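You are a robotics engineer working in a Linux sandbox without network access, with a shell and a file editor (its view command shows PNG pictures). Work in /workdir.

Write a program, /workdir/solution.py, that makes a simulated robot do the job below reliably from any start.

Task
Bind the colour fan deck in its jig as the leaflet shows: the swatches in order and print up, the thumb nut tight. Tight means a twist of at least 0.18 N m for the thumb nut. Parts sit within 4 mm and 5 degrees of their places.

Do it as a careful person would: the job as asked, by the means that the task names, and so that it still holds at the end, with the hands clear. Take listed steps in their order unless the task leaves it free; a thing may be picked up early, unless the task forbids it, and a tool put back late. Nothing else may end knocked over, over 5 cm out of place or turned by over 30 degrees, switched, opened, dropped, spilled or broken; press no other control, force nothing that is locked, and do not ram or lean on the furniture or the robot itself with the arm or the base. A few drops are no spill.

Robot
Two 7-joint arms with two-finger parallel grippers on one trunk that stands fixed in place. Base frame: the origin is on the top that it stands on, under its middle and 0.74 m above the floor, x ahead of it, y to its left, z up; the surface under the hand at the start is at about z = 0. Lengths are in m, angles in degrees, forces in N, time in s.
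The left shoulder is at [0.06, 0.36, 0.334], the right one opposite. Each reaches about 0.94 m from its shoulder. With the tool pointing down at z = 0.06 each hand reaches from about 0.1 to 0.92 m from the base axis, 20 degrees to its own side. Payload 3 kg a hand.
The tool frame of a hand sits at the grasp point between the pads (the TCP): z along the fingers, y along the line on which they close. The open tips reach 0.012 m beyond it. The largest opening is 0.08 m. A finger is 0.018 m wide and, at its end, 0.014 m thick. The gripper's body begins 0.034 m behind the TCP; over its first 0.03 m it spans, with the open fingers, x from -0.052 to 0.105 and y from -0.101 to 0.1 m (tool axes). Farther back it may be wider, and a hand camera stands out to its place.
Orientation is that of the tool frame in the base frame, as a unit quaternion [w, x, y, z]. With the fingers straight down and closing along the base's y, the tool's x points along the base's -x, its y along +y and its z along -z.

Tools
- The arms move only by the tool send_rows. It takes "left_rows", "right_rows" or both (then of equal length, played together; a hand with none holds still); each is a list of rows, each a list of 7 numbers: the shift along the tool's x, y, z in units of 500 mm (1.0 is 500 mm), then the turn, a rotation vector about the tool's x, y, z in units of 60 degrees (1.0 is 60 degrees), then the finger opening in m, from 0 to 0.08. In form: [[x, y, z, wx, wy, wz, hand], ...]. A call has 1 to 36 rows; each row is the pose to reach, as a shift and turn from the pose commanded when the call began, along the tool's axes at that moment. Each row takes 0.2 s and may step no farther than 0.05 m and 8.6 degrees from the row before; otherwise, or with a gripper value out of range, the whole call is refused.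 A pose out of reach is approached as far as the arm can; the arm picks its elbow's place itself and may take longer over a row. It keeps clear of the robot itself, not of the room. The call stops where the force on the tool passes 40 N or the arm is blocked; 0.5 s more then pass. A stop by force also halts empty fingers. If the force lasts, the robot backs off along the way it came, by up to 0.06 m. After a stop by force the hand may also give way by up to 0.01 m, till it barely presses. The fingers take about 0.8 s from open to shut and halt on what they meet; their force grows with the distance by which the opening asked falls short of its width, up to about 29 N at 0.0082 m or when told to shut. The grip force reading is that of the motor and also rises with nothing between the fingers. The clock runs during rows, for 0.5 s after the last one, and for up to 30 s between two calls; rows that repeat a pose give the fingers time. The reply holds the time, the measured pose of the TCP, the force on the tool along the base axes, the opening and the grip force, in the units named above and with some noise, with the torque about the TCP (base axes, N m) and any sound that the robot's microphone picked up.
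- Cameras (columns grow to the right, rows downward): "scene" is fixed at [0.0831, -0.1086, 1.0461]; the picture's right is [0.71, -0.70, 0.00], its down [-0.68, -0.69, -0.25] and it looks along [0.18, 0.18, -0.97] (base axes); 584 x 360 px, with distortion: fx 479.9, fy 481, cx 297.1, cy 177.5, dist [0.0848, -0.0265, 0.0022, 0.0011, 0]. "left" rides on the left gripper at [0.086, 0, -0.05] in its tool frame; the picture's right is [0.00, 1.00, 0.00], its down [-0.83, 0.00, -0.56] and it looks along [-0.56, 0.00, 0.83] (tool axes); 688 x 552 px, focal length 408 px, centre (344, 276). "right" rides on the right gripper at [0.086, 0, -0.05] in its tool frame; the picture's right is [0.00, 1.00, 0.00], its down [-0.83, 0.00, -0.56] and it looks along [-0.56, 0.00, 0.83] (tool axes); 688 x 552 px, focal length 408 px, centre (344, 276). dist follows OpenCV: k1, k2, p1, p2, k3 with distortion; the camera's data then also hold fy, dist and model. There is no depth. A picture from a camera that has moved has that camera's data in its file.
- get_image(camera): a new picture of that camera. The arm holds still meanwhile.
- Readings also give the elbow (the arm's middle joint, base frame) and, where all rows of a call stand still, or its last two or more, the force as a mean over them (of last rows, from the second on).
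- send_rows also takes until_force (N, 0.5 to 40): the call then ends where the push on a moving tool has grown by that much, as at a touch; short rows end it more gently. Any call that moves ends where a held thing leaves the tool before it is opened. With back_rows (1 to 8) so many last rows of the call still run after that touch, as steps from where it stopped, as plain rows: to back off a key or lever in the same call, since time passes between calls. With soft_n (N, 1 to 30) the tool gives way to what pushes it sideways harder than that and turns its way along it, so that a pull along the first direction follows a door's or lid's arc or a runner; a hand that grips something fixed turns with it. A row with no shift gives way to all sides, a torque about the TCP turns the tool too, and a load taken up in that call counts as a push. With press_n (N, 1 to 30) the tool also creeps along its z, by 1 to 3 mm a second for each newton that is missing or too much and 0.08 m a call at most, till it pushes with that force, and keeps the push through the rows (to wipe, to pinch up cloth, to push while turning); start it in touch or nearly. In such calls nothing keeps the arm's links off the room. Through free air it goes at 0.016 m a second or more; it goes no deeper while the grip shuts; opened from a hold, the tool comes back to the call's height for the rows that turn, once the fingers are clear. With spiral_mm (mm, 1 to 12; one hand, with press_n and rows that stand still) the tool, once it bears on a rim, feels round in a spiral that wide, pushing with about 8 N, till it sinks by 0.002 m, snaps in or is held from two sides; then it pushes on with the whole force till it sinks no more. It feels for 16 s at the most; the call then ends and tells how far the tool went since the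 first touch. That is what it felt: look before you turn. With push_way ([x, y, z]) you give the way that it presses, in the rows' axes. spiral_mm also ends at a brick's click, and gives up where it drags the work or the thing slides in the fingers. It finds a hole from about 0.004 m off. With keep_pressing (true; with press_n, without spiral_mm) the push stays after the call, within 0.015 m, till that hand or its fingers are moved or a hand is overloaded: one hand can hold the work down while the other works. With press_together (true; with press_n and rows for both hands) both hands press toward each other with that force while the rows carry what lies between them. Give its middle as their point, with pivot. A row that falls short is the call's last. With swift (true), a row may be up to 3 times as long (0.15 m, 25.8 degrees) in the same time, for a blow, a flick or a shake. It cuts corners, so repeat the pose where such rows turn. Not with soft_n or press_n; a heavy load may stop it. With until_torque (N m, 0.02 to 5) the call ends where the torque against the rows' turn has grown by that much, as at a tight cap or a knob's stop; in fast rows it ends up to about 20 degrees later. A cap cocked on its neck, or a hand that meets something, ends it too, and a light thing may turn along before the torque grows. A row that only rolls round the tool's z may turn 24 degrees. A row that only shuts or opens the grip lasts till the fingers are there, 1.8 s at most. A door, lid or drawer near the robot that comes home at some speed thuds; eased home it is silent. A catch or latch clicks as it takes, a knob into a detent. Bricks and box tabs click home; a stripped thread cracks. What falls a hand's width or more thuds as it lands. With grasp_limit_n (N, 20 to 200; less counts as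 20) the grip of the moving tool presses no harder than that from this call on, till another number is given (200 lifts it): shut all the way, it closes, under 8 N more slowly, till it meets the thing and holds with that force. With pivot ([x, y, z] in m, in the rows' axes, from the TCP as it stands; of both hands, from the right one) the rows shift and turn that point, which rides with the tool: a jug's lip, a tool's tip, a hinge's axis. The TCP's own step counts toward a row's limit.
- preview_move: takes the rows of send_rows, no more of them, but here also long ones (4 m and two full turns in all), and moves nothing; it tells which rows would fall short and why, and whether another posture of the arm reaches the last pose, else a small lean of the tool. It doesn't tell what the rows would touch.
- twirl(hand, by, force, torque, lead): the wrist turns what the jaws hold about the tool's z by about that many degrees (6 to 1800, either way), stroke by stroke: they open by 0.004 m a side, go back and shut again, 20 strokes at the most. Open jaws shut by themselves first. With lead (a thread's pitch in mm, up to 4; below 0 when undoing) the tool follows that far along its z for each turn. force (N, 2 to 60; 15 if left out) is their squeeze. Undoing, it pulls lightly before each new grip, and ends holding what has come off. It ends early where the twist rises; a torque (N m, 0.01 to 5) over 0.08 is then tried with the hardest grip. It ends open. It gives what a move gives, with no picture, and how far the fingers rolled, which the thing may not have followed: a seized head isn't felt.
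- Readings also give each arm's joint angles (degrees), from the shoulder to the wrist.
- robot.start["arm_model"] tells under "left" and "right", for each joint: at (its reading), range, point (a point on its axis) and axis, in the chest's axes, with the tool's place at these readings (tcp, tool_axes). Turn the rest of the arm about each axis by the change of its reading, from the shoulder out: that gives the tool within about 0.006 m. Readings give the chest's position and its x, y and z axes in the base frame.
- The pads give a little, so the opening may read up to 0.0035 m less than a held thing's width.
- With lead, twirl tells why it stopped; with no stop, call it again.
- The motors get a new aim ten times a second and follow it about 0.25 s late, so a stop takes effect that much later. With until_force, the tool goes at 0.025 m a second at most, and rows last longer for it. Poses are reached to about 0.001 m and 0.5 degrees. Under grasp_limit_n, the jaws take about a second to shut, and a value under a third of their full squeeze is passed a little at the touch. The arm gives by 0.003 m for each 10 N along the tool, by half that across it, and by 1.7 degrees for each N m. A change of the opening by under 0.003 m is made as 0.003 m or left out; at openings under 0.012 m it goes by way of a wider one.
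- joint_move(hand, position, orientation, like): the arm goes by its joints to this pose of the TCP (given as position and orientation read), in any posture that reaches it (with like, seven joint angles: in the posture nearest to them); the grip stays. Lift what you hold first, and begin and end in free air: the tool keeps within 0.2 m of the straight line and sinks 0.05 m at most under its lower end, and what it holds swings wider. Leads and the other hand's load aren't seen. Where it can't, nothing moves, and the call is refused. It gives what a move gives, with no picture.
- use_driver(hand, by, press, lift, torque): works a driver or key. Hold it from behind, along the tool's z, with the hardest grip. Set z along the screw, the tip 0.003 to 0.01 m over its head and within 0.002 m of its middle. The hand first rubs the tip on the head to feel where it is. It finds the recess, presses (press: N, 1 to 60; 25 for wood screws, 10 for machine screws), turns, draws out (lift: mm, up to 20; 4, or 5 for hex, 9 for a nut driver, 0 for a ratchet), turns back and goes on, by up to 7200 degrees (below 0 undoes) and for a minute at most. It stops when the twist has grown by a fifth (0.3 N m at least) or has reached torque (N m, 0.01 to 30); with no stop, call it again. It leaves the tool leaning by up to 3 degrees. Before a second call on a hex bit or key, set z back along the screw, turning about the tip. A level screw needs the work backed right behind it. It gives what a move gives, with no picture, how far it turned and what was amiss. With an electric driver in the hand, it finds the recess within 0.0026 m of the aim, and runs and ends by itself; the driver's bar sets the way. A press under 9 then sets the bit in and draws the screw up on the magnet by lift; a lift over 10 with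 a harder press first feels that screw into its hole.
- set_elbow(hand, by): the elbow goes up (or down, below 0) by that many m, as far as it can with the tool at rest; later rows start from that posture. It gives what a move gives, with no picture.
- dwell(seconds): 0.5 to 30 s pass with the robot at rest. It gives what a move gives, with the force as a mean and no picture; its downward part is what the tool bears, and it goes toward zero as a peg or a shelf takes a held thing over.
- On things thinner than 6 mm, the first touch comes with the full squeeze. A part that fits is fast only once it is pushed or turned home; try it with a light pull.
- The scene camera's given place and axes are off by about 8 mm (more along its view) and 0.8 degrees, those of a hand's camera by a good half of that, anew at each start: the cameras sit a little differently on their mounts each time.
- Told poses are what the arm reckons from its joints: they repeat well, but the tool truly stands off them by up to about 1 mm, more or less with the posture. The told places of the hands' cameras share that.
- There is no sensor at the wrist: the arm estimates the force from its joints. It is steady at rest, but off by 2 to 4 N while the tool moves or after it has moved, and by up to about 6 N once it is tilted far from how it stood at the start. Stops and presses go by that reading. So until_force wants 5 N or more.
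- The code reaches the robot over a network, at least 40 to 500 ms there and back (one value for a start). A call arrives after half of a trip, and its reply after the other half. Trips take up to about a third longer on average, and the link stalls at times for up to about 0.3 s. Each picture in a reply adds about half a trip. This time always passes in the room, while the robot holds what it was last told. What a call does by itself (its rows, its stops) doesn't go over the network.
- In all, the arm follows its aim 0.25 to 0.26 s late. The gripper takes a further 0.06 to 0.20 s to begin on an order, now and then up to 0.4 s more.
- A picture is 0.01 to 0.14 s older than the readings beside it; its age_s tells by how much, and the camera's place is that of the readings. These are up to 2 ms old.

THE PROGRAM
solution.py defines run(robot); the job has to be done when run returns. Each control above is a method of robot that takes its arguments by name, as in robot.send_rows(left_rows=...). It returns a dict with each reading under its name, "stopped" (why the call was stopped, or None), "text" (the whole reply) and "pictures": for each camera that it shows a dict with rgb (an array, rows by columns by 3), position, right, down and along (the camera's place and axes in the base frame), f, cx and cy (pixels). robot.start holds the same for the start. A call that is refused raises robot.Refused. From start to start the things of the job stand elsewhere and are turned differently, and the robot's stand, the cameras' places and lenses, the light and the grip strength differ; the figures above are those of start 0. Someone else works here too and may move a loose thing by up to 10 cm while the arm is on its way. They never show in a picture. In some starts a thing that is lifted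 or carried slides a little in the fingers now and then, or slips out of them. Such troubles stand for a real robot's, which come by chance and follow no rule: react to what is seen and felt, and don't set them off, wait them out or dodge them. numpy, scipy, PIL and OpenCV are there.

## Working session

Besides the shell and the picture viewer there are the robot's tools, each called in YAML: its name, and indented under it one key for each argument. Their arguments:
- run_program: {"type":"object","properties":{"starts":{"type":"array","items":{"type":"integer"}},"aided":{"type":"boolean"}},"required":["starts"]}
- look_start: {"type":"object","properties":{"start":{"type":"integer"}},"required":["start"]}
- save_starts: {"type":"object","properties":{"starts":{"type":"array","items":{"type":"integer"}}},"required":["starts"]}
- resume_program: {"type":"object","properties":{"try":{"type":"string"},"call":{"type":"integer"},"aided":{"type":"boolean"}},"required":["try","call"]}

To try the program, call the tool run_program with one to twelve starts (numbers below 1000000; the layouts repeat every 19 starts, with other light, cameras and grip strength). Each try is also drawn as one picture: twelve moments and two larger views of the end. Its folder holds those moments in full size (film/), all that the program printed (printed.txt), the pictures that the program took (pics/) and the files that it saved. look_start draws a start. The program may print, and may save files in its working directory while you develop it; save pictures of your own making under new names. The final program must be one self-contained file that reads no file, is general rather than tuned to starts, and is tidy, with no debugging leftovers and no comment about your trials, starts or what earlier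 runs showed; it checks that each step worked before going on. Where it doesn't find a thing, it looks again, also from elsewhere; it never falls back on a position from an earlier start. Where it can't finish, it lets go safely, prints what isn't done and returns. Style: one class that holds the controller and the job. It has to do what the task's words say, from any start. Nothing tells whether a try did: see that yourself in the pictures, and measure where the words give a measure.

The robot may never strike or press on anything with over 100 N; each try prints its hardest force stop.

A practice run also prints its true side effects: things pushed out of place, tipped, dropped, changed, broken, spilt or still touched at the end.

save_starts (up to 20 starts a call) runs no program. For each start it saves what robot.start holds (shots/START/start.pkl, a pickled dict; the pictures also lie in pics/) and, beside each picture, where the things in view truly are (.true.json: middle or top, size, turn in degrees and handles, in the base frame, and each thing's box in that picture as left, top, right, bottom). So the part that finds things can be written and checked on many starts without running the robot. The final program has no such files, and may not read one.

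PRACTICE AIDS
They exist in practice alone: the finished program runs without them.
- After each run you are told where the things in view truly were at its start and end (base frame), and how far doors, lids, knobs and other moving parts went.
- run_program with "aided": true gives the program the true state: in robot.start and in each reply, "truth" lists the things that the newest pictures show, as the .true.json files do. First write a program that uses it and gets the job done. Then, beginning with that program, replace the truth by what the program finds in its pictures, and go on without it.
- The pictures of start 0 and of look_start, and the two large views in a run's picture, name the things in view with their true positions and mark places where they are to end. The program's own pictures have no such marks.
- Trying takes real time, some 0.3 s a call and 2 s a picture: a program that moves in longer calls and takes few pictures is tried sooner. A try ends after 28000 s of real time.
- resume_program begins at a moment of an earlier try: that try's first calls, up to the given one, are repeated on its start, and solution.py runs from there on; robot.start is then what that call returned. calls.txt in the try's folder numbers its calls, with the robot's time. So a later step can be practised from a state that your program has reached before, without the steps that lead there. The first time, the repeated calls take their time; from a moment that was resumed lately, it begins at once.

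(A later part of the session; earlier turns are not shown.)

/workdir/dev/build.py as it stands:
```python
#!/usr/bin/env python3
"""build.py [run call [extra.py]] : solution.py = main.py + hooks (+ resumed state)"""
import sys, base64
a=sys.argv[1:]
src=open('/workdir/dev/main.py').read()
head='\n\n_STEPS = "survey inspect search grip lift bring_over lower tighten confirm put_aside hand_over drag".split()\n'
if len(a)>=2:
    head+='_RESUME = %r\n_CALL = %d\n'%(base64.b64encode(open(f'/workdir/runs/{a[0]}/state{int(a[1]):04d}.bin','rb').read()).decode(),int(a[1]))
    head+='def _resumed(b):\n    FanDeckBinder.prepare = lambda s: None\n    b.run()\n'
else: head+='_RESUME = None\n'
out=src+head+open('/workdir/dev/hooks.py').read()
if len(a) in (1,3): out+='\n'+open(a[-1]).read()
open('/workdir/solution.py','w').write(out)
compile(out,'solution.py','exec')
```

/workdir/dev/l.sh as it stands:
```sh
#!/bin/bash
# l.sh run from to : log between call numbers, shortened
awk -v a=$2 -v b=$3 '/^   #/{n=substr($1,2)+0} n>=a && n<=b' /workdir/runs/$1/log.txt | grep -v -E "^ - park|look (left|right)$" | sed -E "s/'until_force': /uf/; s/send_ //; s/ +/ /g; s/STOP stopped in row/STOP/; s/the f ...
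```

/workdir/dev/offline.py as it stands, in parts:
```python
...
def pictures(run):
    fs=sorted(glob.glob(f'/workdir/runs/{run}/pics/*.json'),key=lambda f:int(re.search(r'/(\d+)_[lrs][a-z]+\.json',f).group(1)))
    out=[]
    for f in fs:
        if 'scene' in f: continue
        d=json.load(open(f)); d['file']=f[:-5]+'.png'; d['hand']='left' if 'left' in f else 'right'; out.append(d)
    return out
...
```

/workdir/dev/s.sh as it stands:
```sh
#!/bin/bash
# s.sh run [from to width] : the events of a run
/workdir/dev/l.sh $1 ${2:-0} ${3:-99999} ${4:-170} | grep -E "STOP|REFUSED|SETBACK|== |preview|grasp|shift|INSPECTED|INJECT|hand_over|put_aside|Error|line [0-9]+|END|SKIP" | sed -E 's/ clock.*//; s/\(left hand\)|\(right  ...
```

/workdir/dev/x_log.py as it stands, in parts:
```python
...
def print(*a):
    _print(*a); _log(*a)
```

```bash
cd /workdir; cp dev/main_v9.py solution.py; cd dev; for s in 2034 2029 2032 66; do echo == $s; ./s.sh 054_start$s 0 9999 130 | grep -v -E "grasp|== install|INSPECTED"; grep "in hand" ../runs/054_start$s/log.txt | awk '{p=$8; if(p>4||p<-4) printf "%s ", p} END{print ""}'; ./l.sh 054_start$s 0 9999 110 | grep -A3 -- "- lift" | grep -B1 -A1 uf10; done
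```

```text
== 2034
 #82 preview left hand would fall short: row 2 (row 2: the arm would meet the robot's body; short by 0.107 m and 0.0 degrees; anot
 #104 182s l {uf9} at [ 240. -130.9 80.8] F [1.5, 1.2, 0.4] STOP 15 : FORCE
SETBACK in confirm the back cover does not lie in its place
 - put_aside left call 194
SETBACK in grip the thumb nut is no longer where it was
 #536 872s r {uf6} at [ 237.3 -129.1 88.7] F [-0.6, -2.4, 2.1] STOP 3 : FORCE
SETBACK in tighten the right arm has no room to turn the thumb nut
END calls 580
16.6 16.6 17.3 17.0 20.3 12.8 9.6 9.6 10.4 
 #192 320s l at [ 235.7 -319.3 42.6] F [1.7, -1.8, -2.8] op 0.0390 g 32 
 #193 322s l {uf10} at [ 262.6 -313.1 51.6] F [1.5, 0.2, -0.8] op 0.0390 g 33 
 #194 324s l at [ 262.3 -312.9 118.2] F [1.8, 0.3, -1.1] op 0.0390 g 32 
--
 #369 619s l at [ 233.1 -394.9 41.6] F [1.7, 0.0, -4.7] op 0.0392 g 31 
 #370 621s l {uf10} at [ 263.8 -399. 51. ] F [1.8, 0.5, -2.4] op 0.0390 g 32 
 #371 623s l at [ 263.3 -398.9 116.3] F [1.4, -0.1, -2.5] op 0.0390 g 32 
== 2029
 - put_aside left call 292
 #466 741s r {uf6} at [287.3 20.4 89. ] F [-0.7, 0.1, 2.4] STOP 3 : FORCE
 #474 918s twirl r {'by': 371, 'force': 20, 'torque': 0.3, 'lead': 1.25} at [287.1 20.7 81. ] F [0.1, 0.6, 1.8] STOP
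 #477 933s twirl r {'by': 30, 'force': 60, 'torque': 0.25, 'lead': 1.25} at [287. 19.8 80.8] F [-0.2, 1.2, 0.0] STOP
 #478 946s twirl r {'by': 60, 'force': 60, 'torque': 0.38, 'lead': 1.25} at [287.2 20.8 80.7] F [0.1, 0.4, 1.4] STOP
END calls 482
-14.5 -14.5 -14.6 -19.4 
 #176 282s r at [203.8 293. 42.5] F [0.1, 0.6, -2.9] op 0.0391 g 26 
 #177 285s r {uf10} at [237.7 270.5 52. ] F [-2.2, -0.6, 0.7] op 0.0391 g 26 
 #178 286s r at [237.7 270.5 119.2] F [-0.9, 0.8, 0.8] op 0.0391 g 25 
== 2032
 #45 preview left hand would fall short: row 1 (row 1: the arm would meet the other arm; short by 0.007 m and 11.0 degrees; anothe
 #423 756s r {uf10} at [237.8 -29.1 91.4] F [-0.5, 1.1, -2.6] STOP 8 : FORCE
 #428 764s r {uf6} at [237.6 -29.6 88.8] F [-1.5, 0.7, 0.8] STOP 4 : FORCE
END calls 444
-13.2 -13.2 -13.0 
 #183 349s r at [178.3 247.8 43.4] F [-0.4, 0.7, -4.3] op 0.0390 g 32 
 #184 351s r {uf10} at [191.7 224. 52.5] F [0.6, 0.3, 0.3] op 0.0390 g 32 
 #185 353s r at [190.9 224.9 119. ] F [-1.5, 0.2, 1.6] op 0.0390 g 32 
== 66
 - put_aside left call 100
 #107 163s l {uf6} at [399.9 12.7 26.3] F [-0.3, -0.2, -0.1] STOP 5 : FORCE
 #136 204s l {uf9} at [ 288.5 -128.9 78.9] F [-1.0, -0.6, -0.7] STOP 16 : FORCE
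END calls 503
4.4 4.8 6.1 6.7 6.5 19.8 19.8 20.1 
 #98 147s l at [ 219.9 -206.8 44.3] F [-0.1, 0.4, -2.6] op 0.0389 g 45 
 #99 148s l {uf10} at [ 230.2 -196.9 52.3] F [-1.2, -0.3, -1.5] op 0.0389 g 45 
 #100 150s l at [ 229.9 -196.9 127.9] F [0.3, -0.2, -1.6] op 0.0389 g 45 
```

```bash
cd /workdir/dev; ./l.sh 054_start2032 421 428 125 | grep -v "fit jig"; echo; ./l.sh 054_start2034 96 140 125 | grep -v -E "joint|fit jig" | head -60
```

```text
 fit thumb nut v[421] [238.2 -29.6 98.7 | -19.7 -0.1 -0.4] share 1.00 moved 0.1 mm 0.2 deg T [-0.8 -0.6 0.2]
 in hand [0.3 -0.4 1.2 | -164.9 -0.3 179.5]
 #422 754s r at [238.3 -29.4 96.6] F [-0.4, 1.6, 0.2] op 0.0260 g 32 
 #423 756s r {uf10} at [237.8 -29.1 91.4] F [-0.5, 1.1, -2.6] op 0.0260 g 32 STOP 8 (right hand): FORCE
 fit thumb nut v[424] [237.6 -29.7 90.4 | -19.7 0.8 -0.3] share 0.98 moved 0.2 mm 1.0 deg T [-0.5 -0.7 0.9]
 in hand [0.1 -0.3 1.3 | -164.9 -1.3 179.2]
 #425 759s r at [238.1 -29. 95.1] F [0.0, 1.8, -1.0] op 0.0259 g 32 
 fit front cover v[426] [238.2 -29.3 63.3 | -0.2 2.3 -0.0] share 1.00 moved 5.3 mm 2.3 deg T [ 0.6 -0.5 0.4]
 #427 762s r {uf10} at [237.8 -29.8 90.2] F [-1.7, 1.0, 0.1] op 0.0259 g 32 
 - tighten right call 427
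 #428 764s r {uf6} at [237.6 -29.6 88.8] F [-1.5, 0.7, 0.8] op 0.0259 g 32 STOP 4 (right hand): FORCE

 #98 172s l at [ 238.8 -130.5 164.5] F [0.4, 1.8, 0.5] op 0.0066 g 32 
 - lower left call 98
 fit back cover v[99] [238.5 -129.2 111.4 | 0.2 0.3 0.3] share 0.93 moved 2.0 mm 0.4 deg T [ 1. 0.9 -29.9]
 in hand [15.5 -0.4 50.7 | -31.8 16.6 169.7]
 #100 174s l at [ 239.5 -131.3 129.9] F [1.0, 1.5, 0.2] op 0.0066 g 32 
 fit back cover v[101] [239.8 -130.4 77.0 | 0.1 0.0 0.4] share 0.91 moved 0.1 mm 0.2 deg T [ 1.3 0.7 -30. ]
 in hand [15.5 -0.4 50.6 | -31.8 16.6 169.9]
 #102 176s l at [ 239.6 -131.3 126.8] F [1.1, 1.3, -1.1] op 0.0066 g 32 
 #103 178s l {uf6} at [ 239.7 -131.5 117.9] F [1.7, 1.3, 0.6] op 0.0066 g 32 
 #104 182s l {uf9} at [ 240. -130.9 80.8] F [1.5, 1.2, 0.4] op 0.0066 g 32 STOP 15 (left hand): FORCE
 fit back cover v[105] [240.8 -130.4 27.9 | 0.5 -0.5 -0.3] share 0.91 moved 0.9 mm 0.9 deg T [ 1.3 0. -29.7]
 in hand [16.2 -0.8 50.2 | -32.3 17.3 169.5]
 #106 187s l at [ 239.8 -130.8 130.2] F [0.3, 0.6, -0.7] op 0.0066 g 32 
 fit back cover v[107] [240.1 -130.5 77.1 | 1.0 -0.3 -0.4] share 0.93 moved 0.5 mm 0.5 deg T [ 1.6 0.3 -29.7]
 in hand [16.0 -0.4 50.4 | -32.8 17.0 169.3]
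 #108 188s l at [ 241.1 -132.5 126.9] F [1.7, 0.7, -1.0] op 0.0066 g 32 
 #109 191s l {uf6} at [ 241.4 -131.9 117.5] F [1.3, 1.1, 1.6] op 0.0066 g 32 
 #110 195s l {uf9} at [ 241.4 -130.9 75.4] F [0.1, 3.9, 3.8] op 0.0067 g 32 
 fit back cover v[111] [244.9 -130.3 22.7 | 0.9 -3.6 -0.2] share 0.88 moved 3.4 mm 3.5 deg T [ 3.4 0.4 -29.3]
 in hand [18.8 -1.8 49.1 | -33.9 20.3 168.5]
 #112 197s l at [ 241.4 -130.7 75.5] F [0.6, 0.9, 1.0] op 0.0197 g 0 
 - confirm left back cover call 112
 #113 199s l at [ 241.5 -131.8 135.1] F [1.3, 0.6, -0.7] op 0.0197 g 0 
 #116 207s l at [ 304.7 -136.5 135.4] F [1.4, 0.6, 0.5] op 0.0800 g 0 
 fit back cover v[114, 117] [237.9 -130.2 22.4 | 0.4 -0.2 -0.0] share 0.37 moved 0.6 mm 0.4 deg T [ -3.6 0.1 -32.5]
SETBACK in confirm the back cover does not lie in its place
 - search back cover call 117
 #119 210s l at [ 290.1 -134. 301.7] F [1.3, 0.0, -0.9] op 0.0800 g 0 
 fit back cover v[120] [249.4 -131.5 18.0 | 0.3 -0.0 -0.0] share 0.78 moved 1.9 mm 0.3 deg T [ 7.9 -1.3 -37. ]
 - inspect back cover call 120
 #122 213s l at [ 302.5 -145.8 173.2] F [0.5, 0.7, 0.2] op 0.0800 g 0 
 #125 218s l at [ 288.6 -139.6 173.5] F [0.8, -0.4, 0.6] op 0.0800 g 0 
 fit back cover v[123, 126] [234.1 -130.9 22.5 | -0.2 -0.3 -0.1] share 0.33 moved 4.3 mm 0.4 deg T [ -7.4 -1.1 -32.2]
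 fit back cover v[123, 126] [244.0 -130.0 23.7 | 0.5 -4.4 -4.1] share 0.81 moved 6.1 mm 7.6 deg T [ 2.5 0.3 -27.6]
 fit back cover v[123, 126] [244.0 -130.0 23.7 | 0.5 -4.4 -4.1] share 0.81 moved 2.3 mm 6.7 deg T [ 2.5 0.3 -27.6]
 INSPECTED back cover [244.0 -130.0 23.7 | 0.5 -4.4 -4.1] view 126
 grasp ('left', '[0.0 0.0 50.0 | 180.0 0.0 180.0]', 'crowd 0.0', 'direct')
 - grip left back cover call 128
 #129 224s l at [ 239.6 -126.3 161.3] F [1.4, -0.6, -0.5] op 0.0297 g 0 
 fit back cover v[130] [244.9 -129.7 23.7 | 0.6 -4.3 -4.1] share 0.85 moved 1.0 mm 0.2 deg T [ 3.4 0.7 -27.8]
 #131 228s l {uf8} at [ 238.5 -123.6 103.8] F [1.2, -0.6, 0.9] op 0.0297 g 0 
 fit back cover v[132] [243.7 -129.9 23.5 | 0.6 -4.3 -4.1] share 0.85 moved 1.2 mm 0.0 deg T [ 2.2 0.4 -28. ]
 fit back cover v[130, 132] [244.8 -129.9 23.5 | 0.7 -4.2 -4.1] share 0.81 moved 0.3 mm 0.1 deg T [ 3.3 0.5 -28.1]
 #133 229s l at [ 238.9 -124.5 98.8] F [1.7, -0.3, -0.3] op 0.0297 g 0 
 #134 231s l {uf8} at [ 240.9 -125.7 73.2] F [1.5, -1.2, 0.4] op 0.0297 g 0 
 fit back cover v[135] [244.4 -129.9 23.3 | 0.6 -4.2 -4.1] share 0.72 moved 0.5 mm 0.1 deg T [ 2.9 0.5 -28.1]
 fit back cover v[130, 132, 135] [244.4 -129.9 23.3 | 0.6 -4.2 -4.1] share 0.77 moved 0.5 mm 0.0 deg T [ 2.9 0.5 -28.2]
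 #136 234s l at [ 240.9 -125.8 73.3] F [1.4, -1.2, 0.3] op 0.0076 g 32 
 - lift left call 136
 #137 235s l at [ 240.9 -125.9 92.9] F [1.9, -0.9, -1.8] op 0.0076 g 32 
 #138 237s l at [ 240.7 -125.5 162.5] F [1.4, 0.3, -1.7] op 0.0076 g 32 
 - bring_over left call 138
```

```bash
cd /workdir; cmp solution.py dev/main.py && echo same; awk 'length>120{print FILENAME": "FNR}' solution.py; python3 -m pyflakes solution.py 2>&1 | head; grep -c "_log\|open(" solution.py
```

```text
same
python3.13: No module named pyflakes
0
```

run_program:
  starts: [2038,2039,2040,2041,2042,2043,2044,2045,2046,2047,2048,2049]

```text
start 2038: the program ran to its end; ended at 897 s after 460 calls; force stops 0; side effects: none; picture: runs/055_start2038/film.png
truly, at the start (base frame, m): back cover middle [0.199, -0.147, 0.035], turned 98.0 degrees; purple swatch middle [0.302, 0.059, 0.016], turned -94.0 degrees; blue swatch middle [0.264, -0.328, 0.016], turned -86.0 degrees; teal swatch middle [0.148, 0.145, 0.016], turned 86.0 degrees; green swatch middle [0.424, -0.317, 0.016], turned -86.0 degrees; yellow swatch middle [0.137, -0.004, 0.016], turned -94.0 degrees; orange swatch middle [0.307, 0.134, 0.016], turned -94.0 degrees; red swatch middle [0.269, -0.403, 0.016], turned 94.0 degrees; pink swatch middle [0.142, 0.071, 0.016], turned -94.0 degrees; front cover middle [0.418, -0.242, 0.016], turned -86.0 degrees; spacer collar middle [0.5, 0.004, 0.005], turned 96.0 degrees; thumb nut middle [0.418, -0.03, 0.007], turned -98.0 degrees; leaflet middle [0.633, -0.195, 0.133], turned -88.0 degrees; ribbed drying board middle [0.344, -0.322, 0.007], turned -86.0 degrees; orange tester pot middle [0.404, -0.491, 0.026], turned -120.0 degrees; sign arch middle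 [0.479, -0.57, 0.048], turned -90.0 degrees
truly, at the end (base frame, m): back cover middle [0.335, -0.131, 0.048], turned -90.0 degrees; purple swatch middle [0.336, -0.131, 0.024], turned -90.0 degrees; blue swatch middle [0.335, -0.131, 0.028], turned -90.0 degrees; teal swatch middle [0.335, -0.13, 0.032], turned -90.0 degrees; green swatch middle [0.335, -0.13, 0.036], turned -90.0 degrees; yellow swatch middle [0.335, -0.13, 0.04], turned -90.0 degrees; orange swatch middle [0.336, -0.13, 0.044], turned -90.0 degrees; red swatch middle [0.335, -0.13, 0.048], turned -90.0 degrees; pink swatch middle [0.336, -0.13, 0.052], turned -90.0 degrees; front cover middle [0.336, -0.13, 0.056], turned -90.0 degrees; spacer collar middle [0.288, -0.13, 0.062], turned 155.0 degrees; thumb nut middle [0.287, -0.131, 0.073], turned -52.0 degrees
Trying again: the spacer collar is no longer where it was.
The fan deck is bound.

start 2039: the program ran to its end; ended at 1150 s after 554 calls; force stops 0; side effects: none; picture: runs/055_start2039/film.png
truly, at the start (base frame, m): back cover middle [0.243, -0.081, 0.045], turned -81.0 degrees; purple swatch middle [0.403, 0.278, 0.016], turned -72.0 degrees; blue swatch middle [0.273, -0.17, 0.016], turned -90.0 degrees; teal swatch middle [0.227, 0.299, 0.016], turned 108.0 degrees; green swatch middle [0.433, -0.17, 0.016], turned -90.0 degrees; yellow swatch middle [0.275, 0.156, 0.016], turned -72.0 degrees; orange swatch middle [0.379, 0.349, 0.016], turned -72.0 degrees; red swatch middle [0.273, -0.245, 0.016], turned 90.0 degrees; pink swatch middle [0.251, 0.228, 0.016], turned -72.0 degrees; front cover middle [0.433, -0.095, 0.016], turned -90.0 degrees; spacer collar middle [0.512, 0.0,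 0.005], turned 147.0 degrees; thumb nut middle [0.138, -0.215, 0.007], turned -45.0 degrees; leaflet middle [0.639, 0.02, 0.133], turned -90.0 degrees; ribbed drying board middle [0.353, -0.17, 0.007], turned -90.0 degrees; ribbed drying board middle [0.327, 0.253, 0.007], turned -72.0 degrees; orange tester pot middle [0.404, -0.341, 0.026], turned -120.0 degrees
truly, at the end (base frame, m): back cover middle [0.334, 0.02, 0.048], turned -91.0 degrees; purple swatch middle [0.335, 0.02, 0.024], turned -91.0 degrees; blue swatch middle [0.335, 0.02, 0.028], turned -91.0 degrees; teal swatch middle [0.334, 0.02, 0.032], turned -91.0 degrees; green swatch middle [0.335, 0.02, 0.036], turned -91.0 degrees; yellow swatch middle [0.335, 0.02, 0.04], turned -90.0 degrees; orange swatch middle [0.335, 0.02, 0.044], turned -91.0 degrees; red swatch middle [0.334, 0.021, 0.048], turned -90.0 degrees; pink swatch middle [0.334, 0.02, 0.052], turned -91.0 degrees; front cover middle [0.334, 0.021, 0.056], turned -91.0 degrees; spacer collar middle [0.287, 0.021, 0.062], turned 155.0 degrees; thumb nut middle [0.287, 0.021, 0.073], turned 5.0 degrees
Trying again: the purple swatch is not between the fingers.
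Trying again: the teal swatch is not between the fingers.
Trying again: the spacer collar is not between the fingers.
The fan deck is bound.

start 2040: the program ran to its end; ended at 1034 s after 482 calls; force stops 0; side effects: none; picture: runs/055_start2040/film.png
truly, at the start (base frame, m): back cover middle [0.464, -0.115, 0.038], turned 125.0 degrees; purple swatch middle [0.404, 0.157, 0.016], turned -82.0 degrees; blue swatch middle [0.297, -0.261, 0.016], turned -93.0 degrees; teal swatch middle [0.235, 0.209, 0.016], turned 98.0 degrees; green swatch middle [0.456, -0.268, 0.016], turned -93.0 degrees; yellow swatch middle [0.256, 0.061, 0.016], turned -82.0 degrees; orange swatch middle [0.394, 0.232, 0.016], turned -82.0 degrees; red swatch middle [0.293, -0.336, 0.016], turned 87.0 degrees; pink swatch middle [0.246, 0.135, 0.016], turned -82.0 degrees; front cover middle [0.46, -0.193, 0.016], turned -93.0 degrees; spacer collar middle [0.437, 0.05, 0.01], turned 142.0 degrees; thumb nut middle [0.158, -0.261, 0.007], turned 46.0 degrees; leaflet middle [0.644, -0.051, 0.133], turned -90.0 degrees; ribbed drying board middle [0.325, 0.146, 0.007], turned -82.0 degrees; ribbed drying board middle [0.376, -0.264, 0.007], turned -93.0 degrees; sign arch middle [0.479, -0.52, 0.048], turned -90.0 degrees
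truly, at the end (base frame, m): back cover middle [0.335, -0.08, 0.048], turned -90.0 degrees; purple swatch middle [0.335, -0.08, 0.024], turned -90.0 degrees; blue swatch middle [0.334, -0.08, 0.028], turned -90.0 degrees; teal swatch middle [0.334, -0.08, 0.032], turned -90.0 degrees; green swatch middle [0.334, -0.08, 0.036], turned -90.0 degrees; yellow swatch middle [0.334, -0.08, 0.04], turned -89.0 degrees; orange swatch middle [0.334, -0.08, 0.044], turned -89.0 degrees; red swatch middle [0.334, -0.08, 0.048], turned -89.0 degrees; pink swatch middle [0.334, -0.08, 0.052], turned -89.0 degrees; front cover middle [0.334, -0.08, 0.056], turned -89.0 degrees; spacer collar middle [0.287, -0.081, 0.062], turned 125.0 degrees; thumb nut middle [0.287, -0.08, 0.073], turned -36.0 degrees
The fan deck is bound.

start 2041: the program ran to its end; ended at 977 s after 457 calls; force stops 0; side effects: none; picture: runs/055_start2041/film.png
truly, at the start (base frame, m): back cover middle [0.368, 0.019, 0.042], turned -91.0 degrees; purple swatch middle [0.41, 0.29, 0.016], turned -94.0 degrees; blue swatch middle [0.248, -0.12, 0.016], turned -85.0 degrees; teal swatch middle [0.256, 0.376, 0.016], turned 86.0 degrees; green swatch middle [0.407, -0.105, 0.016], turned -85.0 degrees; yellow swatch middle [0.245, 0.227, 0.016], turned -94.0 degrees; orange swatch middle [0.415, 0.365, 0.016], turned -94.0 degrees; red swatch middle [0.255, -0.195, 0.016], turned 95.0 degrees; pink swatch middle [0.251, 0.302, 0.016], turned -94.0 degrees; front cover middle [0.401, -0.031, 0.016], turned -85.0 degrees; thumb nut middle [0.142, 0.155, 0.007], turned 49.0 degrees; leaflet middle [0.589, 0.07, 0.133], turned -90.0 degrees; ribbed drying board middle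 [0.33, 0.296, 0.007], turned -94.0 degrees; ribbed drying board middle [0.328, -0.113, 0.007], turned -85.0 degrees
truly, at the end (base frame, m): back cover middle [0.286, 0.07, 0.048], turned -90.0 degrees; purple swatch middle [0.286, 0.07, 0.024], turned -89.0 degrees; blue swatch middle [0.286, 0.069, 0.028], turned -89.0 degrees; teal swatch middle [0.285, 0.07, 0.032], turned -89.0 degrees; green swatch middle [0.285, 0.07, 0.036], turned -89.0 degrees; yellow swatch middle [0.285, 0.069, 0.04], turned -89.0 degrees; orange swatch middle [0.286, 0.069, 0.044], turned -89.0 degrees; red swatch middle [0.285, 0.07, 0.048], turned -89.0 degrees; pink swatch middle [0.285, 0.07, 0.052], turned -89.0 degrees; front cover middle [0.286, 0.069, 0.056], turned -89.0 degrees
The fan deck is bound.

start 2042: the program ran to its end; ended at 1039 s after 493 calls; force stops 0; side effects: none; picture: runs/055_start2042/film.png
truly, at the start (base frame, m): back cover middle [0.178, -0.243, 0.039], turned -47.0 degrees; purple swatch middle [0.459, 0.082, 0.016], turned -96.0 degrees; blue swatch middle [0.254, -0.322, 0.016], turned -90.0 degrees; teal swatch middle [0.307, 0.173, 0.016], turned 84.0 degrees; green swatch middle [0.414, -0.323, 0.016], turned -90.0 degrees; yellow swatch middle [0.292, 0.024, 0.016], turned -96.0 degrees; orange swatch middle [0.466, 0.157, 0.016], turned -96.0 degrees; red swatch middle [0.254, -0.397, 0.016], turned 90.0 degrees; pink swatch middle [0.3, 0.098, 0.016], turned -96.0 degrees; front cover middle [0.415, -0.248, 0.016], turned -90.0 degrees; spacer collar middle [0.196, 0.109, 0.005], turned -31.0 degrees; thumb nut middle [0.346, -0.192, 0.007], turned -120.0 degrees; leaflet middle [0.639, -0.13,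 0.133], turned -90.0 degrees; ribbed drying board middle [0.334, -0.323, 0.007], turned -90.0 degrees; orange tester pot middle [0.404, -0.491, 0.026], turned -120.0 degrees; ribbed drying board middle [0.379, 0.09, 0.007], turned -96.0 degrees
truly, at the end (base frame, m): back cover middle [0.336, -0.13, 0.048], turned -90.0 degrees; purple swatch middle [0.335, -0.13, 0.024], turned -90.0 degrees; blue swatch middle [0.336, -0.131, 0.028], turned -89.0 degrees; teal swatch middle [0.336, -0.13, 0.032], turned -90.0 degrees; green swatch middle [0.336, -0.13, 0.036], turned -90.0 degrees; yellow swatch middle [0.336, -0.13, 0.04], turned -90.0 degrees; orange swatch middle [0.336, -0.13, 0.044], turned -89.0 degrees; red swatch middle [0.336, -0.13, 0.048], turned -90.0 degrees; pink swatch middle [0.336, -0.13, 0.052], turned -90.0 degrees; front cover middle [0.336, -0.13, 0.056], turned -89.0 degrees; spacer collar middle [0.288, -0.131, 0.062], turned -51.0 degrees; thumb nut middle [0.288, -0.13, 0.073], turned 59.0 degrees
Trying again: the thumb nut does not lie in its place.
The fan deck is bound.

start 2043: the program ran to its end; ended at 1015 s after 581 calls; force stops 1, the hardest at 40 N; side effects: none; picture: runs/055_start2043/film.png
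truly, at the start (base frame, m): back cover middle [0.194, -0.242, 0.045], turned -58.0 degrees; purple swatch middle [0.362, 0.138, 0.016], turned -65.0 degrees; blue swatch middle [0.237, -0.319, 0.016], turned -92.0 degrees; teal swatch middle [0.185, 0.139, 0.016], turned 115.0 degrees; green swatch middle [0.397, -0.326, 0.016], turned -92.0 degrees; yellow swatch middle [0.248, 0.003, 0.016], turned -65.0 degrees; orange swatch middle [0.33, 0.206, 0.016], turned -65.0 degrees; red swatch middle [0.234, -0.394, 0.016], turned 88.0 degrees; pink swatch middle [0.216, 0.071, 0.016], turned -65.0 degrees; front cover middle [0.401, -0.251, 0.016], turned -92.0 degrees; spacer collar middle [0.453, -0.15, 0.005], turned -150.0 degrees; thumb nut middle [0.557, -0.407, 0.007], turned 77.0 degrees; leaflet middle [0.59, -0.124, 0.133], turned -87.0 degrees; ribbed drying board middle [0.317, -0.323, 0.007], turned -92.0 degrees; orange tester pot middle [0.404, -0.491, 0.026], turned -120.0 degrees; sign arch middle [0.479, -0.57, 0.048], turned -90.0 degrees
truly, at the end (base frame, m): back cover middle [0.336, -0.13, 0.048], turned -90.0 degrees; purple swatch middle [0.336, -0.13, 0.024], turned -90.0 degrees; blue swatch middle [0.336, -0.13, 0.028], turned -89.0 degrees; teal swatch middle [0.335, -0.13, 0.032], turned -89.0 degrees; green swatch middle [0.336, -0.13, 0.036], turned -89.0 degrees; yellow swatch middle [0.336, -0.13, 0.04], turned -89.0 degrees; orange swatch middle [0.335, -0.13, 0.044], turned -89.0 degrees; red swatch middle [0.336, -0.13, 0.048], turned -89.0 degrees; pink swatch middle [0.335, -0.13, 0.052], turned -89.0 degrees; front cover middle [0.336, -0.13, 0.056], turned -89.0 degrees; spacer collar middle [0.288, -0.131, 0.062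], turned -163.0 degrees; thumb nut middle [0.288, -0.13, 0.073], turned -166.0 degrees
The fan deck is bound.

start 2044: the program ran to its end; ended at 975 s after 525 calls; force stops 0; side effects: none; picture: runs/055_start2044/film.png
truly, at the start (base frame, m): back cover middle [0.135, -0.05, 0.031], turned -177.0 degrees; purple swatch middle [0.379, 0.108, 0.016], turned -91.0 degrees; blue swatch middle [0.257, -0.277, 0.016], turned -89.0 degrees; teal swatch middle [0.219, 0.185, 0.016], turned 89.0 degrees; green swatch middle [0.417, -0.273, 0.016], turned -89.0 degrees; yellow swatch middle [0.218, 0.035, 0.016], turned -91.0 degrees; orange swatch middle [0.379, 0.183, 0.016], turned -91.0 degrees; red swatch middle [0.259, -0.352, 0.016], turned 91.0 degrees; pink swatch middle [0.219, 0.11, 0.016], turned -91.0 degrees; front cover middle [0.415, -0.198, 0.016], turned -89.0 degrees; spacer collar middle [0.545, 0.23, 0.005], turned -103.0 degrees; thumb nut middle [0.452, -0.095, 0.007], turned -20.0 degrees; leaflet middle [0.622, -0.079, 0.133], turned -89.0 degrees; sign arch middle [0.479, -0.52, 0.048], turned -90.0 degrees; orange tester pot middle [0.404, -0.441, 0.026], turned -120.0 degrees; ribbed drying board middle [0.337, -0.275, 0.007], turned -89.0 degrees
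truly, at the end (base frame, m): back cover middle [0.334, -0.08, 0.048], turned -90.0 degrees; purple swatch middle [0.334, -0.08, 0.024], turned -89.0 degrees; blue swatch middle [0.334, -0.08, 0.028], turned -89.0 degrees; teal swatch middle [0.335, -0.081, 0.032], turned -89.0 degrees; green swatch middle [0.334, -0.08, 0.036], turned -89.0 degrees; yellow swatch middle [0.335, -0.08, 0.04], turned -89.0 degrees; orange swatch middle [0.334, -0.08, 0.044], turned -90.0 degrees; red swatch middle [0.334, -0.081, 0.048], turned -89.0 degrees; pink swatch middle [0.334, -0.081, 0.052], turned -89.0 degrees; front cover middle [0.334, -0.081, 0.056], turned -89.0 degrees; spacer collar middle [0.287, -0.081, 0.062], turned -39.0 degrees; thumb nut middle [0.287, -0.08, 0.073], turned -72.0 degrees
Trying again: the pink swatch is not between the fingers.
The fan deck is bound.

start 2045: the program ran to its end; ended at 928 s after 464 calls; force stops 0; side effects: none; picture: runs/055_start2045/film.png
truly, at the start (base frame, m): back cover middle [0.21, -0.117, 0.039], turned -11.0 degrees; purple swatch middle [0.357, 0.138, 0.016], turned -91.0 degrees; blue swatch middle [0.245, -0.277, 0.016], turned -92.0 degrees; teal swatch middle [0.199, 0.217, 0.016], turned 89.0 degrees; green swatch middle [0.404, -0.281, 0.016], turned -92.0 degrees; yellow swatch middle [0.195, 0.067, 0.016], turned -91.0 degrees; orange swatch middle [0.359, 0.213, 0.016], turned -91.0 degrees; red swatch middle [0.243, -0.352, 0.016], turned 88.0 degrees; pink swatch middle [0.197, 0.142, 0.016], turned -91.0 degrees; front cover middle [0.406, -0.206, 0.016], turned -92.0 degrees; spacer collar middle [0.129, -0.118, 0.005], turned 4.0 degrees; thumb nut middle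 [0.404, -0.336, 0.012], turned -112.0 degrees; leaflet middle [0.598, -0.067, 0.133], turned -88.0 degrees; ribbed drying board middle [0.277, 0.14, 0.007], turned -91.0 degrees; sign arch middle [0.479, -0.52, 0.048], turned -90.0 degrees; orange tester pot middle [0.404, -0.441, 0.026], turned -120.0 degrees
truly, at the end (base frame, m): back cover middle [0.334, -0.08, 0.048], turned -90.0 degrees; purple swatch middle [0.335, -0.08, 0.024], turned -90.0 degrees; blue swatch middle [0.335, -0.081, 0.028], turned -89.0 degrees; green swatch middle [0.335, -0.08, 0.036], turned -89.0 degrees; yellow swatch middle [0.335, -0.08, 0.04], turned -89.0 degrees; orange swatch middle [0.334, -0.081, 0.044], turned -89.0 degrees; red swatch middle [0.334, -0.081, 0.048], turned -89.0 degrees; pink swatch middle [0.334, -0.081, 0.052], turned -89.0 degrees; front cover middle [0.334, -0.081, 0.056], turned -89.0 degrees; spacer collar middle [0.287, -0.081, 0.062], turned -173.0 degrees; thumb nut middle [0.287, -0.081, 0.073], turned 54.0 degrees
The fan deck is bound.

start 2046: the program ran to its end; ended at 857 s after 442 calls; force stops 0; side effects: none; picture: runs/055_start2046/film.png
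truly, at the start (base frame, m): back cover middle [0.168, 0.02, 0.031], turned 2.0 degrees; purple swatch middle [0.438, 0.162, 0.016], turned -91.0 degrees; blue swatch middle [0.233, -0.216, 0.016], turned -94.0 degrees; teal swatch middle [0.279, 0.239, 0.016], turned 89.0 degrees; green swatch middle [0.392, -0.228, 0.016], turned -94.0 degrees; yellow swatch middle [0.277, 0.089, 0.016], turned -91.0 degrees; orange swatch middle [0.439, 0.237, 0.016], turned -91.0 degrees; red swatch middle [0.227, -0.291, 0.016], turned 86.0 degrees; pink swatch middle [0.278, 0.164, 0.016], turned -91.0 degrees; front cover middle [0.398, -0.153, 0.016], turned -94.0 degrees; spacer collar middle [0.283, 0.037, 0.005], turned 106.0 degrees; thumb nut middle [0.501, 0.002, 0.007], turned -101.0 degrees; leaflet middle [0.636, -0.092, 0.133], turned -91.0 degrees; ribbed drying board middle [0.358, 0.163, 0.007], turned -91.0 degrees; ribbed drying board middle [0.312, -0.222, 0.007], turned -94.0 degrees
truly, at the end (base frame, m): back cover middle [0.335, -0.03, 0.048], turned -90.0 degrees; purple swatch middle [0.335, -0.03, 0.024], turned -89.0 degrees; blue swatch middle [0.335, -0.03, 0.028], turned -89.0 degrees; teal swatch middle [0.335, -0.03, 0.032], turned -89.0 degrees; green swatch middle [0.335, -0.03, 0.036], turned -89.0 degrees; yellow swatch middle [0.335, -0.03, 0.04], turned -89.0 degrees; orange swatch middle [0.335, -0.03, 0.044], turned -89.0 degrees; red swatch middle [0.335, -0.03, 0.048], turned -89.0 degrees; pink swatch middle [0.335, -0.03, 0.052], turned -89.0 degrees; front cover middle [0.335, -0.03, 0.056], turned -89.0 degrees; spacer collar middle [0.288, -0.031, 0.062], turned -125.0 degrees; thumb nut middle [0.288, -0.03, 0.073],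 turned -134.0 degrees
The fan deck is bound.

start 2047: the program ran to its end; ended at 896 s after 486 calls; force stops 0; side effects: none; picture: runs/055_start2047/film.png
truly, at the start (base frame, m): back cover middle [0.121, 0.118, 0.031], turned 23.0 degrees; purple swatch middle [0.389, 0.17, 0.016], turned -97.0 degrees; blue swatch middle [0.241, -0.222, 0.016], turned -91.0 degrees; teal swatch middle [0.24, 0.265, 0.016], turned 83.0 degrees; green swatch middle [0.401, -0.225, 0.016], turned -91.0 degrees; yellow swatch middle [0.22, 0.117, 0.016], turned -97.0 degrees; orange swatch middle [0.398, 0.245, 0.016], turned -97.0 degrees; red swatch middle [0.24, -0.297, 0.016], turned 89.0 degrees; pink swatch middle [0.23, 0.191, 0.016], turned -97.0 degrees; front cover middle [0.403, -0.151, 0.016], turned -91.0 degrees; spacer collar middle [0.399, 0.022, 0.005], turned -17.0 degrees; thumb nut middle [0.475, -0.034, 0.007], turned -64.0 degrees; leaflet middle [0.636, 0.008, 0.133], turned -93.0 degrees
truly, at the end (base frame, m): back cover middle [0.335, -0.031, 0.048], turned -90.0 degrees; blue swatch middle [0.335, -0.031, 0.028], turned -89.0 degrees; teal swatch middle [0.335, -0.03, 0.032], turned -89.0 degrees; green swatch middle [0.335, -0.03, 0.036], turned -89.0 degrees; yellow swatch middle [0.335, -0.03, 0.04], turned -89.0 degrees; orange swatch middle [0.335, -0.03, 0.044], turned -89.0 degrees; red swatch middle [0.334, -0.03, 0.048], turned -89.0 degrees; pink swatch middle [0.335, -0.03, 0.052], turned -90.0 degrees; front cover middle [0.335, -0.031, 0.056], turned -89.0 degrees; spacer collar middle [0.287, -0.031, 0.062], turned -84.0 degrees; thumb nut middle [0.287, -0.031, 0.073], turned 98.0 degrees
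Trying again: the pink swatch is not between the fingers.
The fan deck is bound.

start 2048: the program ran to its end; ended at 957 s after 545 calls; force stops 0; side effects: none; picture: runs/055_start2048/film.png
truly, at the start (base frame, m): back cover middle [0.365, 0.124, 0.045], turned -134.0 degrees; purple swatch middle [0.351, 0.218, 0.016], turned -90.0 degrees; blue swatch middle [0.146, -0.138, 0.016], turned -100.0 degrees; teal swatch middle [0.191, 0.293, 0.016], turned 90.0 degrees; green swatch middle [0.303, -0.164, 0.016], turned -100.0 degrees; yellow swatch middle [0.19, 0.143, 0.016], turned -90.0 degrees; orange swatch middle [0.351, 0.293, 0.016], turned -90.0 degrees; red swatch middle [0.133, -0.212, 0.016], turned 80.0 degrees; pink swatch middle [0.191, 0.218, 0.016], turned -90.0 degrees; front cover middle [0.316, -0.091, 0.016], turned -100.0 degrees; spacer collar middle [0.468, 0.324, 0.005], turned 43.0 degrees; thumb nut middle [0.422, -0.254, 0.007], turned -56.0 degrees; leaflet middle [0.634, 0.119, 0.133], turned -86.0 degrees
truly, at the end (base frame, m): back cover middle [0.335, 0.02, 0.048], turned -90.0 degrees; purple swatch middle [0.335, 0.02, 0.024], turned -89.0 degrees; blue swatch middle [0.335, 0.02, 0.028], turned -89.0 degrees; teal swatch middle [0.336, 0.02, 0.032], turned -89.0 degrees; green swatch middle [0.335, 0.02, 0.036], turned -89.0 degrees; yellow swatch middle [0.335, 0.02, 0.04], turned -89.0 degrees; orange swatch middle [0.335, 0.02, 0.044], turned -89.0 degrees; red swatch middle [0.335, 0.021, 0.048], turned -90.0 degrees; pink swatch middle [0.335, 0.021, 0.052], turned -90.0 degrees; front cover middle [0.335, 0.021, 0.056], turned -90.0 degrees; spacer collar middle [0.289,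 0.02, 0.062], turned -173.0 degrees; thumb nut middle [0.288, 0.02, 0.073], turned -5.0 degrees
The fan deck is bound.

start 2049: the program ran to its end; ended at 894 s after 499 calls; force stops 0; side effects: none; picture: runs/055_start2049/film.png
truly, at the start (base frame, m): back cover middle [0.265, -0.236, 0.044], turned -131.0 degrees; purple swatch middle [0.444, 0.106, 0.016], turned -82.0 degrees; blue swatch middle [0.239, -0.326, 0.016], turned -90.0 degrees; teal swatch middle [0.276, 0.16, 0.016], turned 98.0 degrees; green swatch middle [0.399, -0.325, 0.016], turned -90.0 degrees; yellow swatch middle [0.296, 0.011, 0.016], turned -82.0 degrees; orange swatch middle [0.435, 0.181, 0.016], turned -82.0 degrees; red swatch middle [0.239, -0.401, 0.016], turned 90.0 degrees; pink swatch middle [0.286, 0.085, 0.016], turned -82.0 degrees; front cover middle [0.398, -0.25, 0.016], turned -90.0 degrees; spacer collar middle [0.479, -0.137, 0.005], turned -133.0 degrees; thumb nut middle [0.399, -0.4, 0.012], turned 90.0 degrees; leaflet middle [0.637, -0.123, 0.133], turned -88.0 degrees; sign arch middle [0.479, -0.57, 0.048], turned -90.0 degrees; orange tester pot middle [0.404, -0.491, 0.026], turned -120.0 degrees; ribbed drying board middle [0.319, -0.325, 0.007], turned -90.0 degrees
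truly, at the end (base frame, m): back cover middle [0.336, -0.13, 0.048], turned -90.0 degrees; purple swatch middle [0.335, -0.13, 0.024], turned -90.0 degrees; blue swatch middle [0.336, -0.131, 0.028], turned -90.0 degrees; teal swatch middle [0.335, -0.13, 0.032], turned -90.0 degrees; green swatch middle [0.335, -0.131, 0.036], turned -90.0 degrees; yellow swatch middle [0.336, -0.131, 0.04], turned -90.0 degrees; orange swatch middle [0.336, -0.13, 0.044], turned -90.0 degrees; red swatch middle [0.335, -0.131, 0.048], turned -90.0 degrees; pink swatch middle [0.336, -0.131, 0.052], turned -90.0 degrees; front cover middle [0.336, -0.131, 0.056], turned -90.0 degrees; spacer collar middle [0.288, -0.13, 0.062], turned 64.0 degrees; thumb nut middle [0.288, -0.13, 0.073], turned 95.0 degrees
The fan deck is bound.
```

```bash
cd /workdir/dev; python3 - 055 < sheet.py; for s in 2042 2043; do tail -n 105 ../runs/055_start$s/calls.txt | awk '{d=$2-p; p=$2; if(NR>1) printf "%s%.0f%s ", ($1%10==0? "#"$1":":""),d,substr($4,1,1)} END{print ""}'; done; python3 - <<'E'
from offline import *
for run,n in (('055_start2042',16),('055_start2043',32)):
    ps=pictures(run)[2:]
    g=[int(l.split()[0]) for l in open(f'/workdir/runs/{run}/calls.txt') if 'get_image' in l]
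    print(' '.join('%s/%d%s:%.0f,%.0f,%.0f'%(d['file'].split('/')[-1].split('_')[0],c,d['hand'][0],*(np.array(d['position'])*1000)) for d,c in list(zip(ps,g))[-n:]))
E
```

```text
#390:3j 0p 2s 0g 5s 0g 2s 2s 0g 2s #400:2s 2s 3j 0p 2s 0g 2s 0g 2s 3s #410:2s 0g 2s 2s 0g 3j 3j 3j 2j 2s #420:0g 3j 1s 0g 8j 0p 2s 0g 4s 0g #430:2s 2s 0g 2s 2s 2s 3j 4j 0p 1s #440:0g 2s 0g 2s 2s 1s 0g 2s 2s 0g #450:2s 65t 0g 2s 63t 0g 2s 25t 0g 2s #460:13t 13t 2s 0g 5j 2s 0g 2j 1s 0g #470:4j 1s 0g 5j 0p 2s 0g 2s 0g 2s #480:2s 0g 2s 2s 14t 0g 2s 12t 13t 2s #490:0g 3j 2j 3j 
2s 3s #480:2s 2s 2j 2s 0g 3j 1s 0g 3j 3j #490:3j 3j 1s 0g 3j 1s 0g 2j 0p 2s #500:0g 4s 0g 1s 1s 0g 2s 1s 2s 2j #510:0p 1s 0g 2s 0g 1s 2s 0g 2s 0g #520:1s 3s 2s 0g 2s 2s 0g 3j 3j 2j #530:2j 1j 1s 0g 2j 2j 1s 0g 3j 0p #540:2s 0g 4s 0g 1s 2s 0g 2s 1s 1s #550:2j 2j 2j 0p 2s 0g 1s 0g 1s 2s #560:1s 0g 1s 2s 0g 2s 64t 0g 1s 64t #570:0g 1s 13t 24t 0g 1s 13t 13t 2s 0g #580:2j 2j 
487/440l:210,-78,148 489/442l:210,-77,135 493/446l:211,-77,124 496/449l:211,-77,124 501/452l:358,-181,139 505/455l:249,-207,133 508/458l:361,-179,132 514/463l:351,-189,185 517/466l:246,-97,377 520/469l:280,-82,254 523/472l:230,-194,242 527/476l:310,-48,162 529/478l:310,-47,155 532/481l:310,-47,131 536/485l:293,-44,132 542/490l:302,-42,185
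489/444r:385,-88,223 492/447r:384,-212,222 504/458r:384,-88,220 507/461r:384,-212,221 513/467l:266,-68,242 516/470l:267,-192,242 531/484r:384,-89,222 534/487r:383,-213,222 540/493l:265,-68,242 544/496l:267,-192,242 548/500l:365,-190,166 550/502l:366,-192,83 553/505l:366,-192,64 560/512l:203,-123,167 562/514l:204,-123,147 565/517l:205,-124,143 567/519l:204,-124,147 571/523l:203,-124,122 574/526l:202,-123,183 582/533r:538,-356,240 586/537r:487,-468,226 590/541r:580,-497,149 592/543r:582,-502,74 595/546r:581,-497,50 604/555r:326,-45,149 606/557r:327,-46,135 611/561r:327,-46,125 614/564r:327,-45,125 618/567r:249,-206,135 622/570r:238,-57,132 626/574r:348,-188,132 632/579r:340,-196,186
```

View /tmp/a.png

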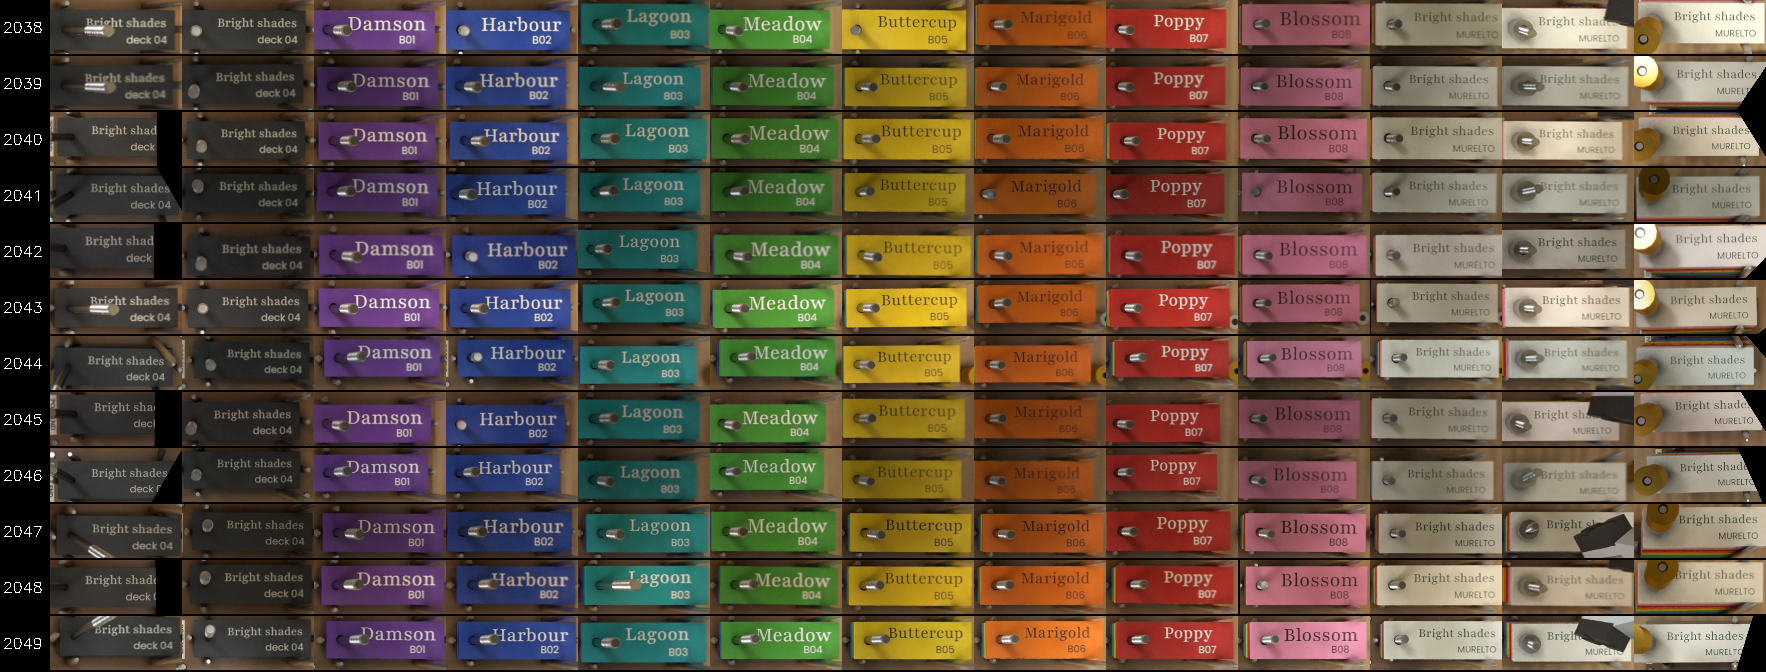

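```bash
cd /workdir/dev; ./build.py; sed -n 446,484p ../runs/055_start2043/calls.txt | awk '{d=$2-p; p=$2; if(NR>1) printf "%s:%.1f%s ", $1,d,substr($4,1,1)} END{print ""}'
```

```text
447:0.1g 448:1.7j 449:0.1p 450:2.0s 451:4.9s 452:2.0s 453:0.8s 454:1.6s 455:1.6s 456:2.4j 457:1.9s 458:0.1g 459:2.6j 460:1.0s 461:0.1g 462:2.2j 463:2.6j 464:1.9j 465:1.8j 466:1.4s 467:0.0g 468:2.8j 469:0.9s 470:0.1g 471:3.3j 472:1.9j 473:2.7j 474:1.8j 475:0.1p 476:2.0s 477:5.0s 478:1.8s 479:2.8s 480:1.6s 481:1.5s 482:1.7j 483:1.6s 484:0.1g 
```

run_program:
  starts: [2043]
  aided: true

```text
start 2043: the program ran to its end; ended at 1011 s after 582 calls; force stops 0; side effects: none; picture: runs/056_start2043/film.png
truly, at the start (base frame, m): back cover middle [0.194, -0.242, 0.045], turned -58.0 degrees; purple swatch middle [0.362, 0.138, 0.016], turned -65.0 degrees; blue swatch middle [0.237, -0.319, 0.016], turned -92.0 degrees; teal swatch middle [0.185, 0.139, 0.016], turned 115.0 degrees; green swatch middle [0.397, -0.326, 0.016], turned -92.0 degrees; yellow swatch middle [0.248, 0.003, 0.016], turned -65.0 degrees; orange swatch middle [0.33, 0.206, 0.016], turned -65.0 degrees; red swatch middle [0.234, -0.394, 0.016], turned 88.0 degrees; pink swatch middle [0.216, 0.071, 0.016], turned -65.0 degrees; front cover middle [0.401, -0.251, 0.016], turned -92.0 degrees; spacer collar middle [0.453, -0.15, 0.005], turned -150.0 degrees; thumb nut middle [0.557, -0.407, 0.007], turned 77.0 degrees; leaflet middle [0.59, -0.124, 0.133], turned -87.0 degrees; ribbed drying board middle [0.317, -0.323, 0.007], turned -92.0 degrees; orange tester pot middle [0.404, -0.491, 0.026], turned -120.0 degrees; sign arch middle [0.479, -0.57, 0.048], turned -90.0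 degrees
truly, at the end (base frame, m): back cover middle [0.336, -0.13, 0.048], turned -89.0 degrees; purple swatch middle [0.336, -0.13, 0.024], turned -90.0 degrees; blue swatch middle [0.336, -0.13, 0.028], turned -89.0 degrees; teal swatch middle [0.335, -0.13, 0.032], turned -90.0 degrees; green swatch middle [0.336, -0.13, 0.036], turned -89.0 degrees; yellow swatch middle [0.336, -0.13, 0.04], turned -89.0 degrees; orange swatch middle [0.335, -0.13, 0.044], turned -89.0 degrees; red swatch middle [0.336, -0.13, 0.048], turned -89.0 degrees; pink swatch middle [0.336, -0.13, 0.052], turned -89.0 degrees; front cover middle [0.336, -0.13, 0.056], turned -90.0 degrees; spacer collar middle [0.288, -0.13, 0.062], turned -163.0 degrees; thumb nut middle [0.288, -0.131, 0.073], turned -172.0 degrees
Trying again: the front cover is not between the fingers.
The fan deck is bound.
```

```bash
cd /workdir; cp dev/main_v9.py solution.py; cd dev; ./s.sh 056_start2043 0 9999 150 | grep -v -E "== install|INSPECTED|grasp"
```

```text
 - put_aside left call 99
 #106 163s l {uf6} at [432.5 84. 27. ] F [0.4, -0.3, -0.1] STOP 4 : FORCE
 - put_aside left call 188
 #427 622s r at [ 403.6 -251.8 93. ] F [0.5, 0.0, -1.2] STOP 3 : the held thing left the tool
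SETBACK in lift the front cover is not between the fingers
 shift [-10. -17. 0.] of [453.2 -149.9 9.1 | 0.0 -0.2 -0.3]
 #486 705s r {uf5} at [ 453.1 -149.9 20.8] F [2.1, -1.0, 1.0] STOP 7 : FORCE
 #563 808s r {uf6} at [ 287.7 -129.6 90. ] F [2.5, -1.0, 0.5] STOP 3 : FORCE
 #574 978s twirl r {'by': 344, 'force': 20, 'torque': 0.3, 'lead': 1.25} at [ 286.2 -129. 81.8] F [-1.3, 0.0, -0.3] STOP the twist at th
 #577 993s twirl r {'by': 30, 'force': 60, 'torque': 0.25, 'lead': 1.25} at [ 287.6 -129.1 80.3] F [0.4, -2.1, 0.2] STOP the twist at th
 #578 1005s twirl r {'by': 60, 'force': 60, 'torque': 0.38, 'lead': 1.25} at [ 287.7 -128. 79.8] F [1.1, -1.4, -1.9] STOP the twist at t
END calls 582
```

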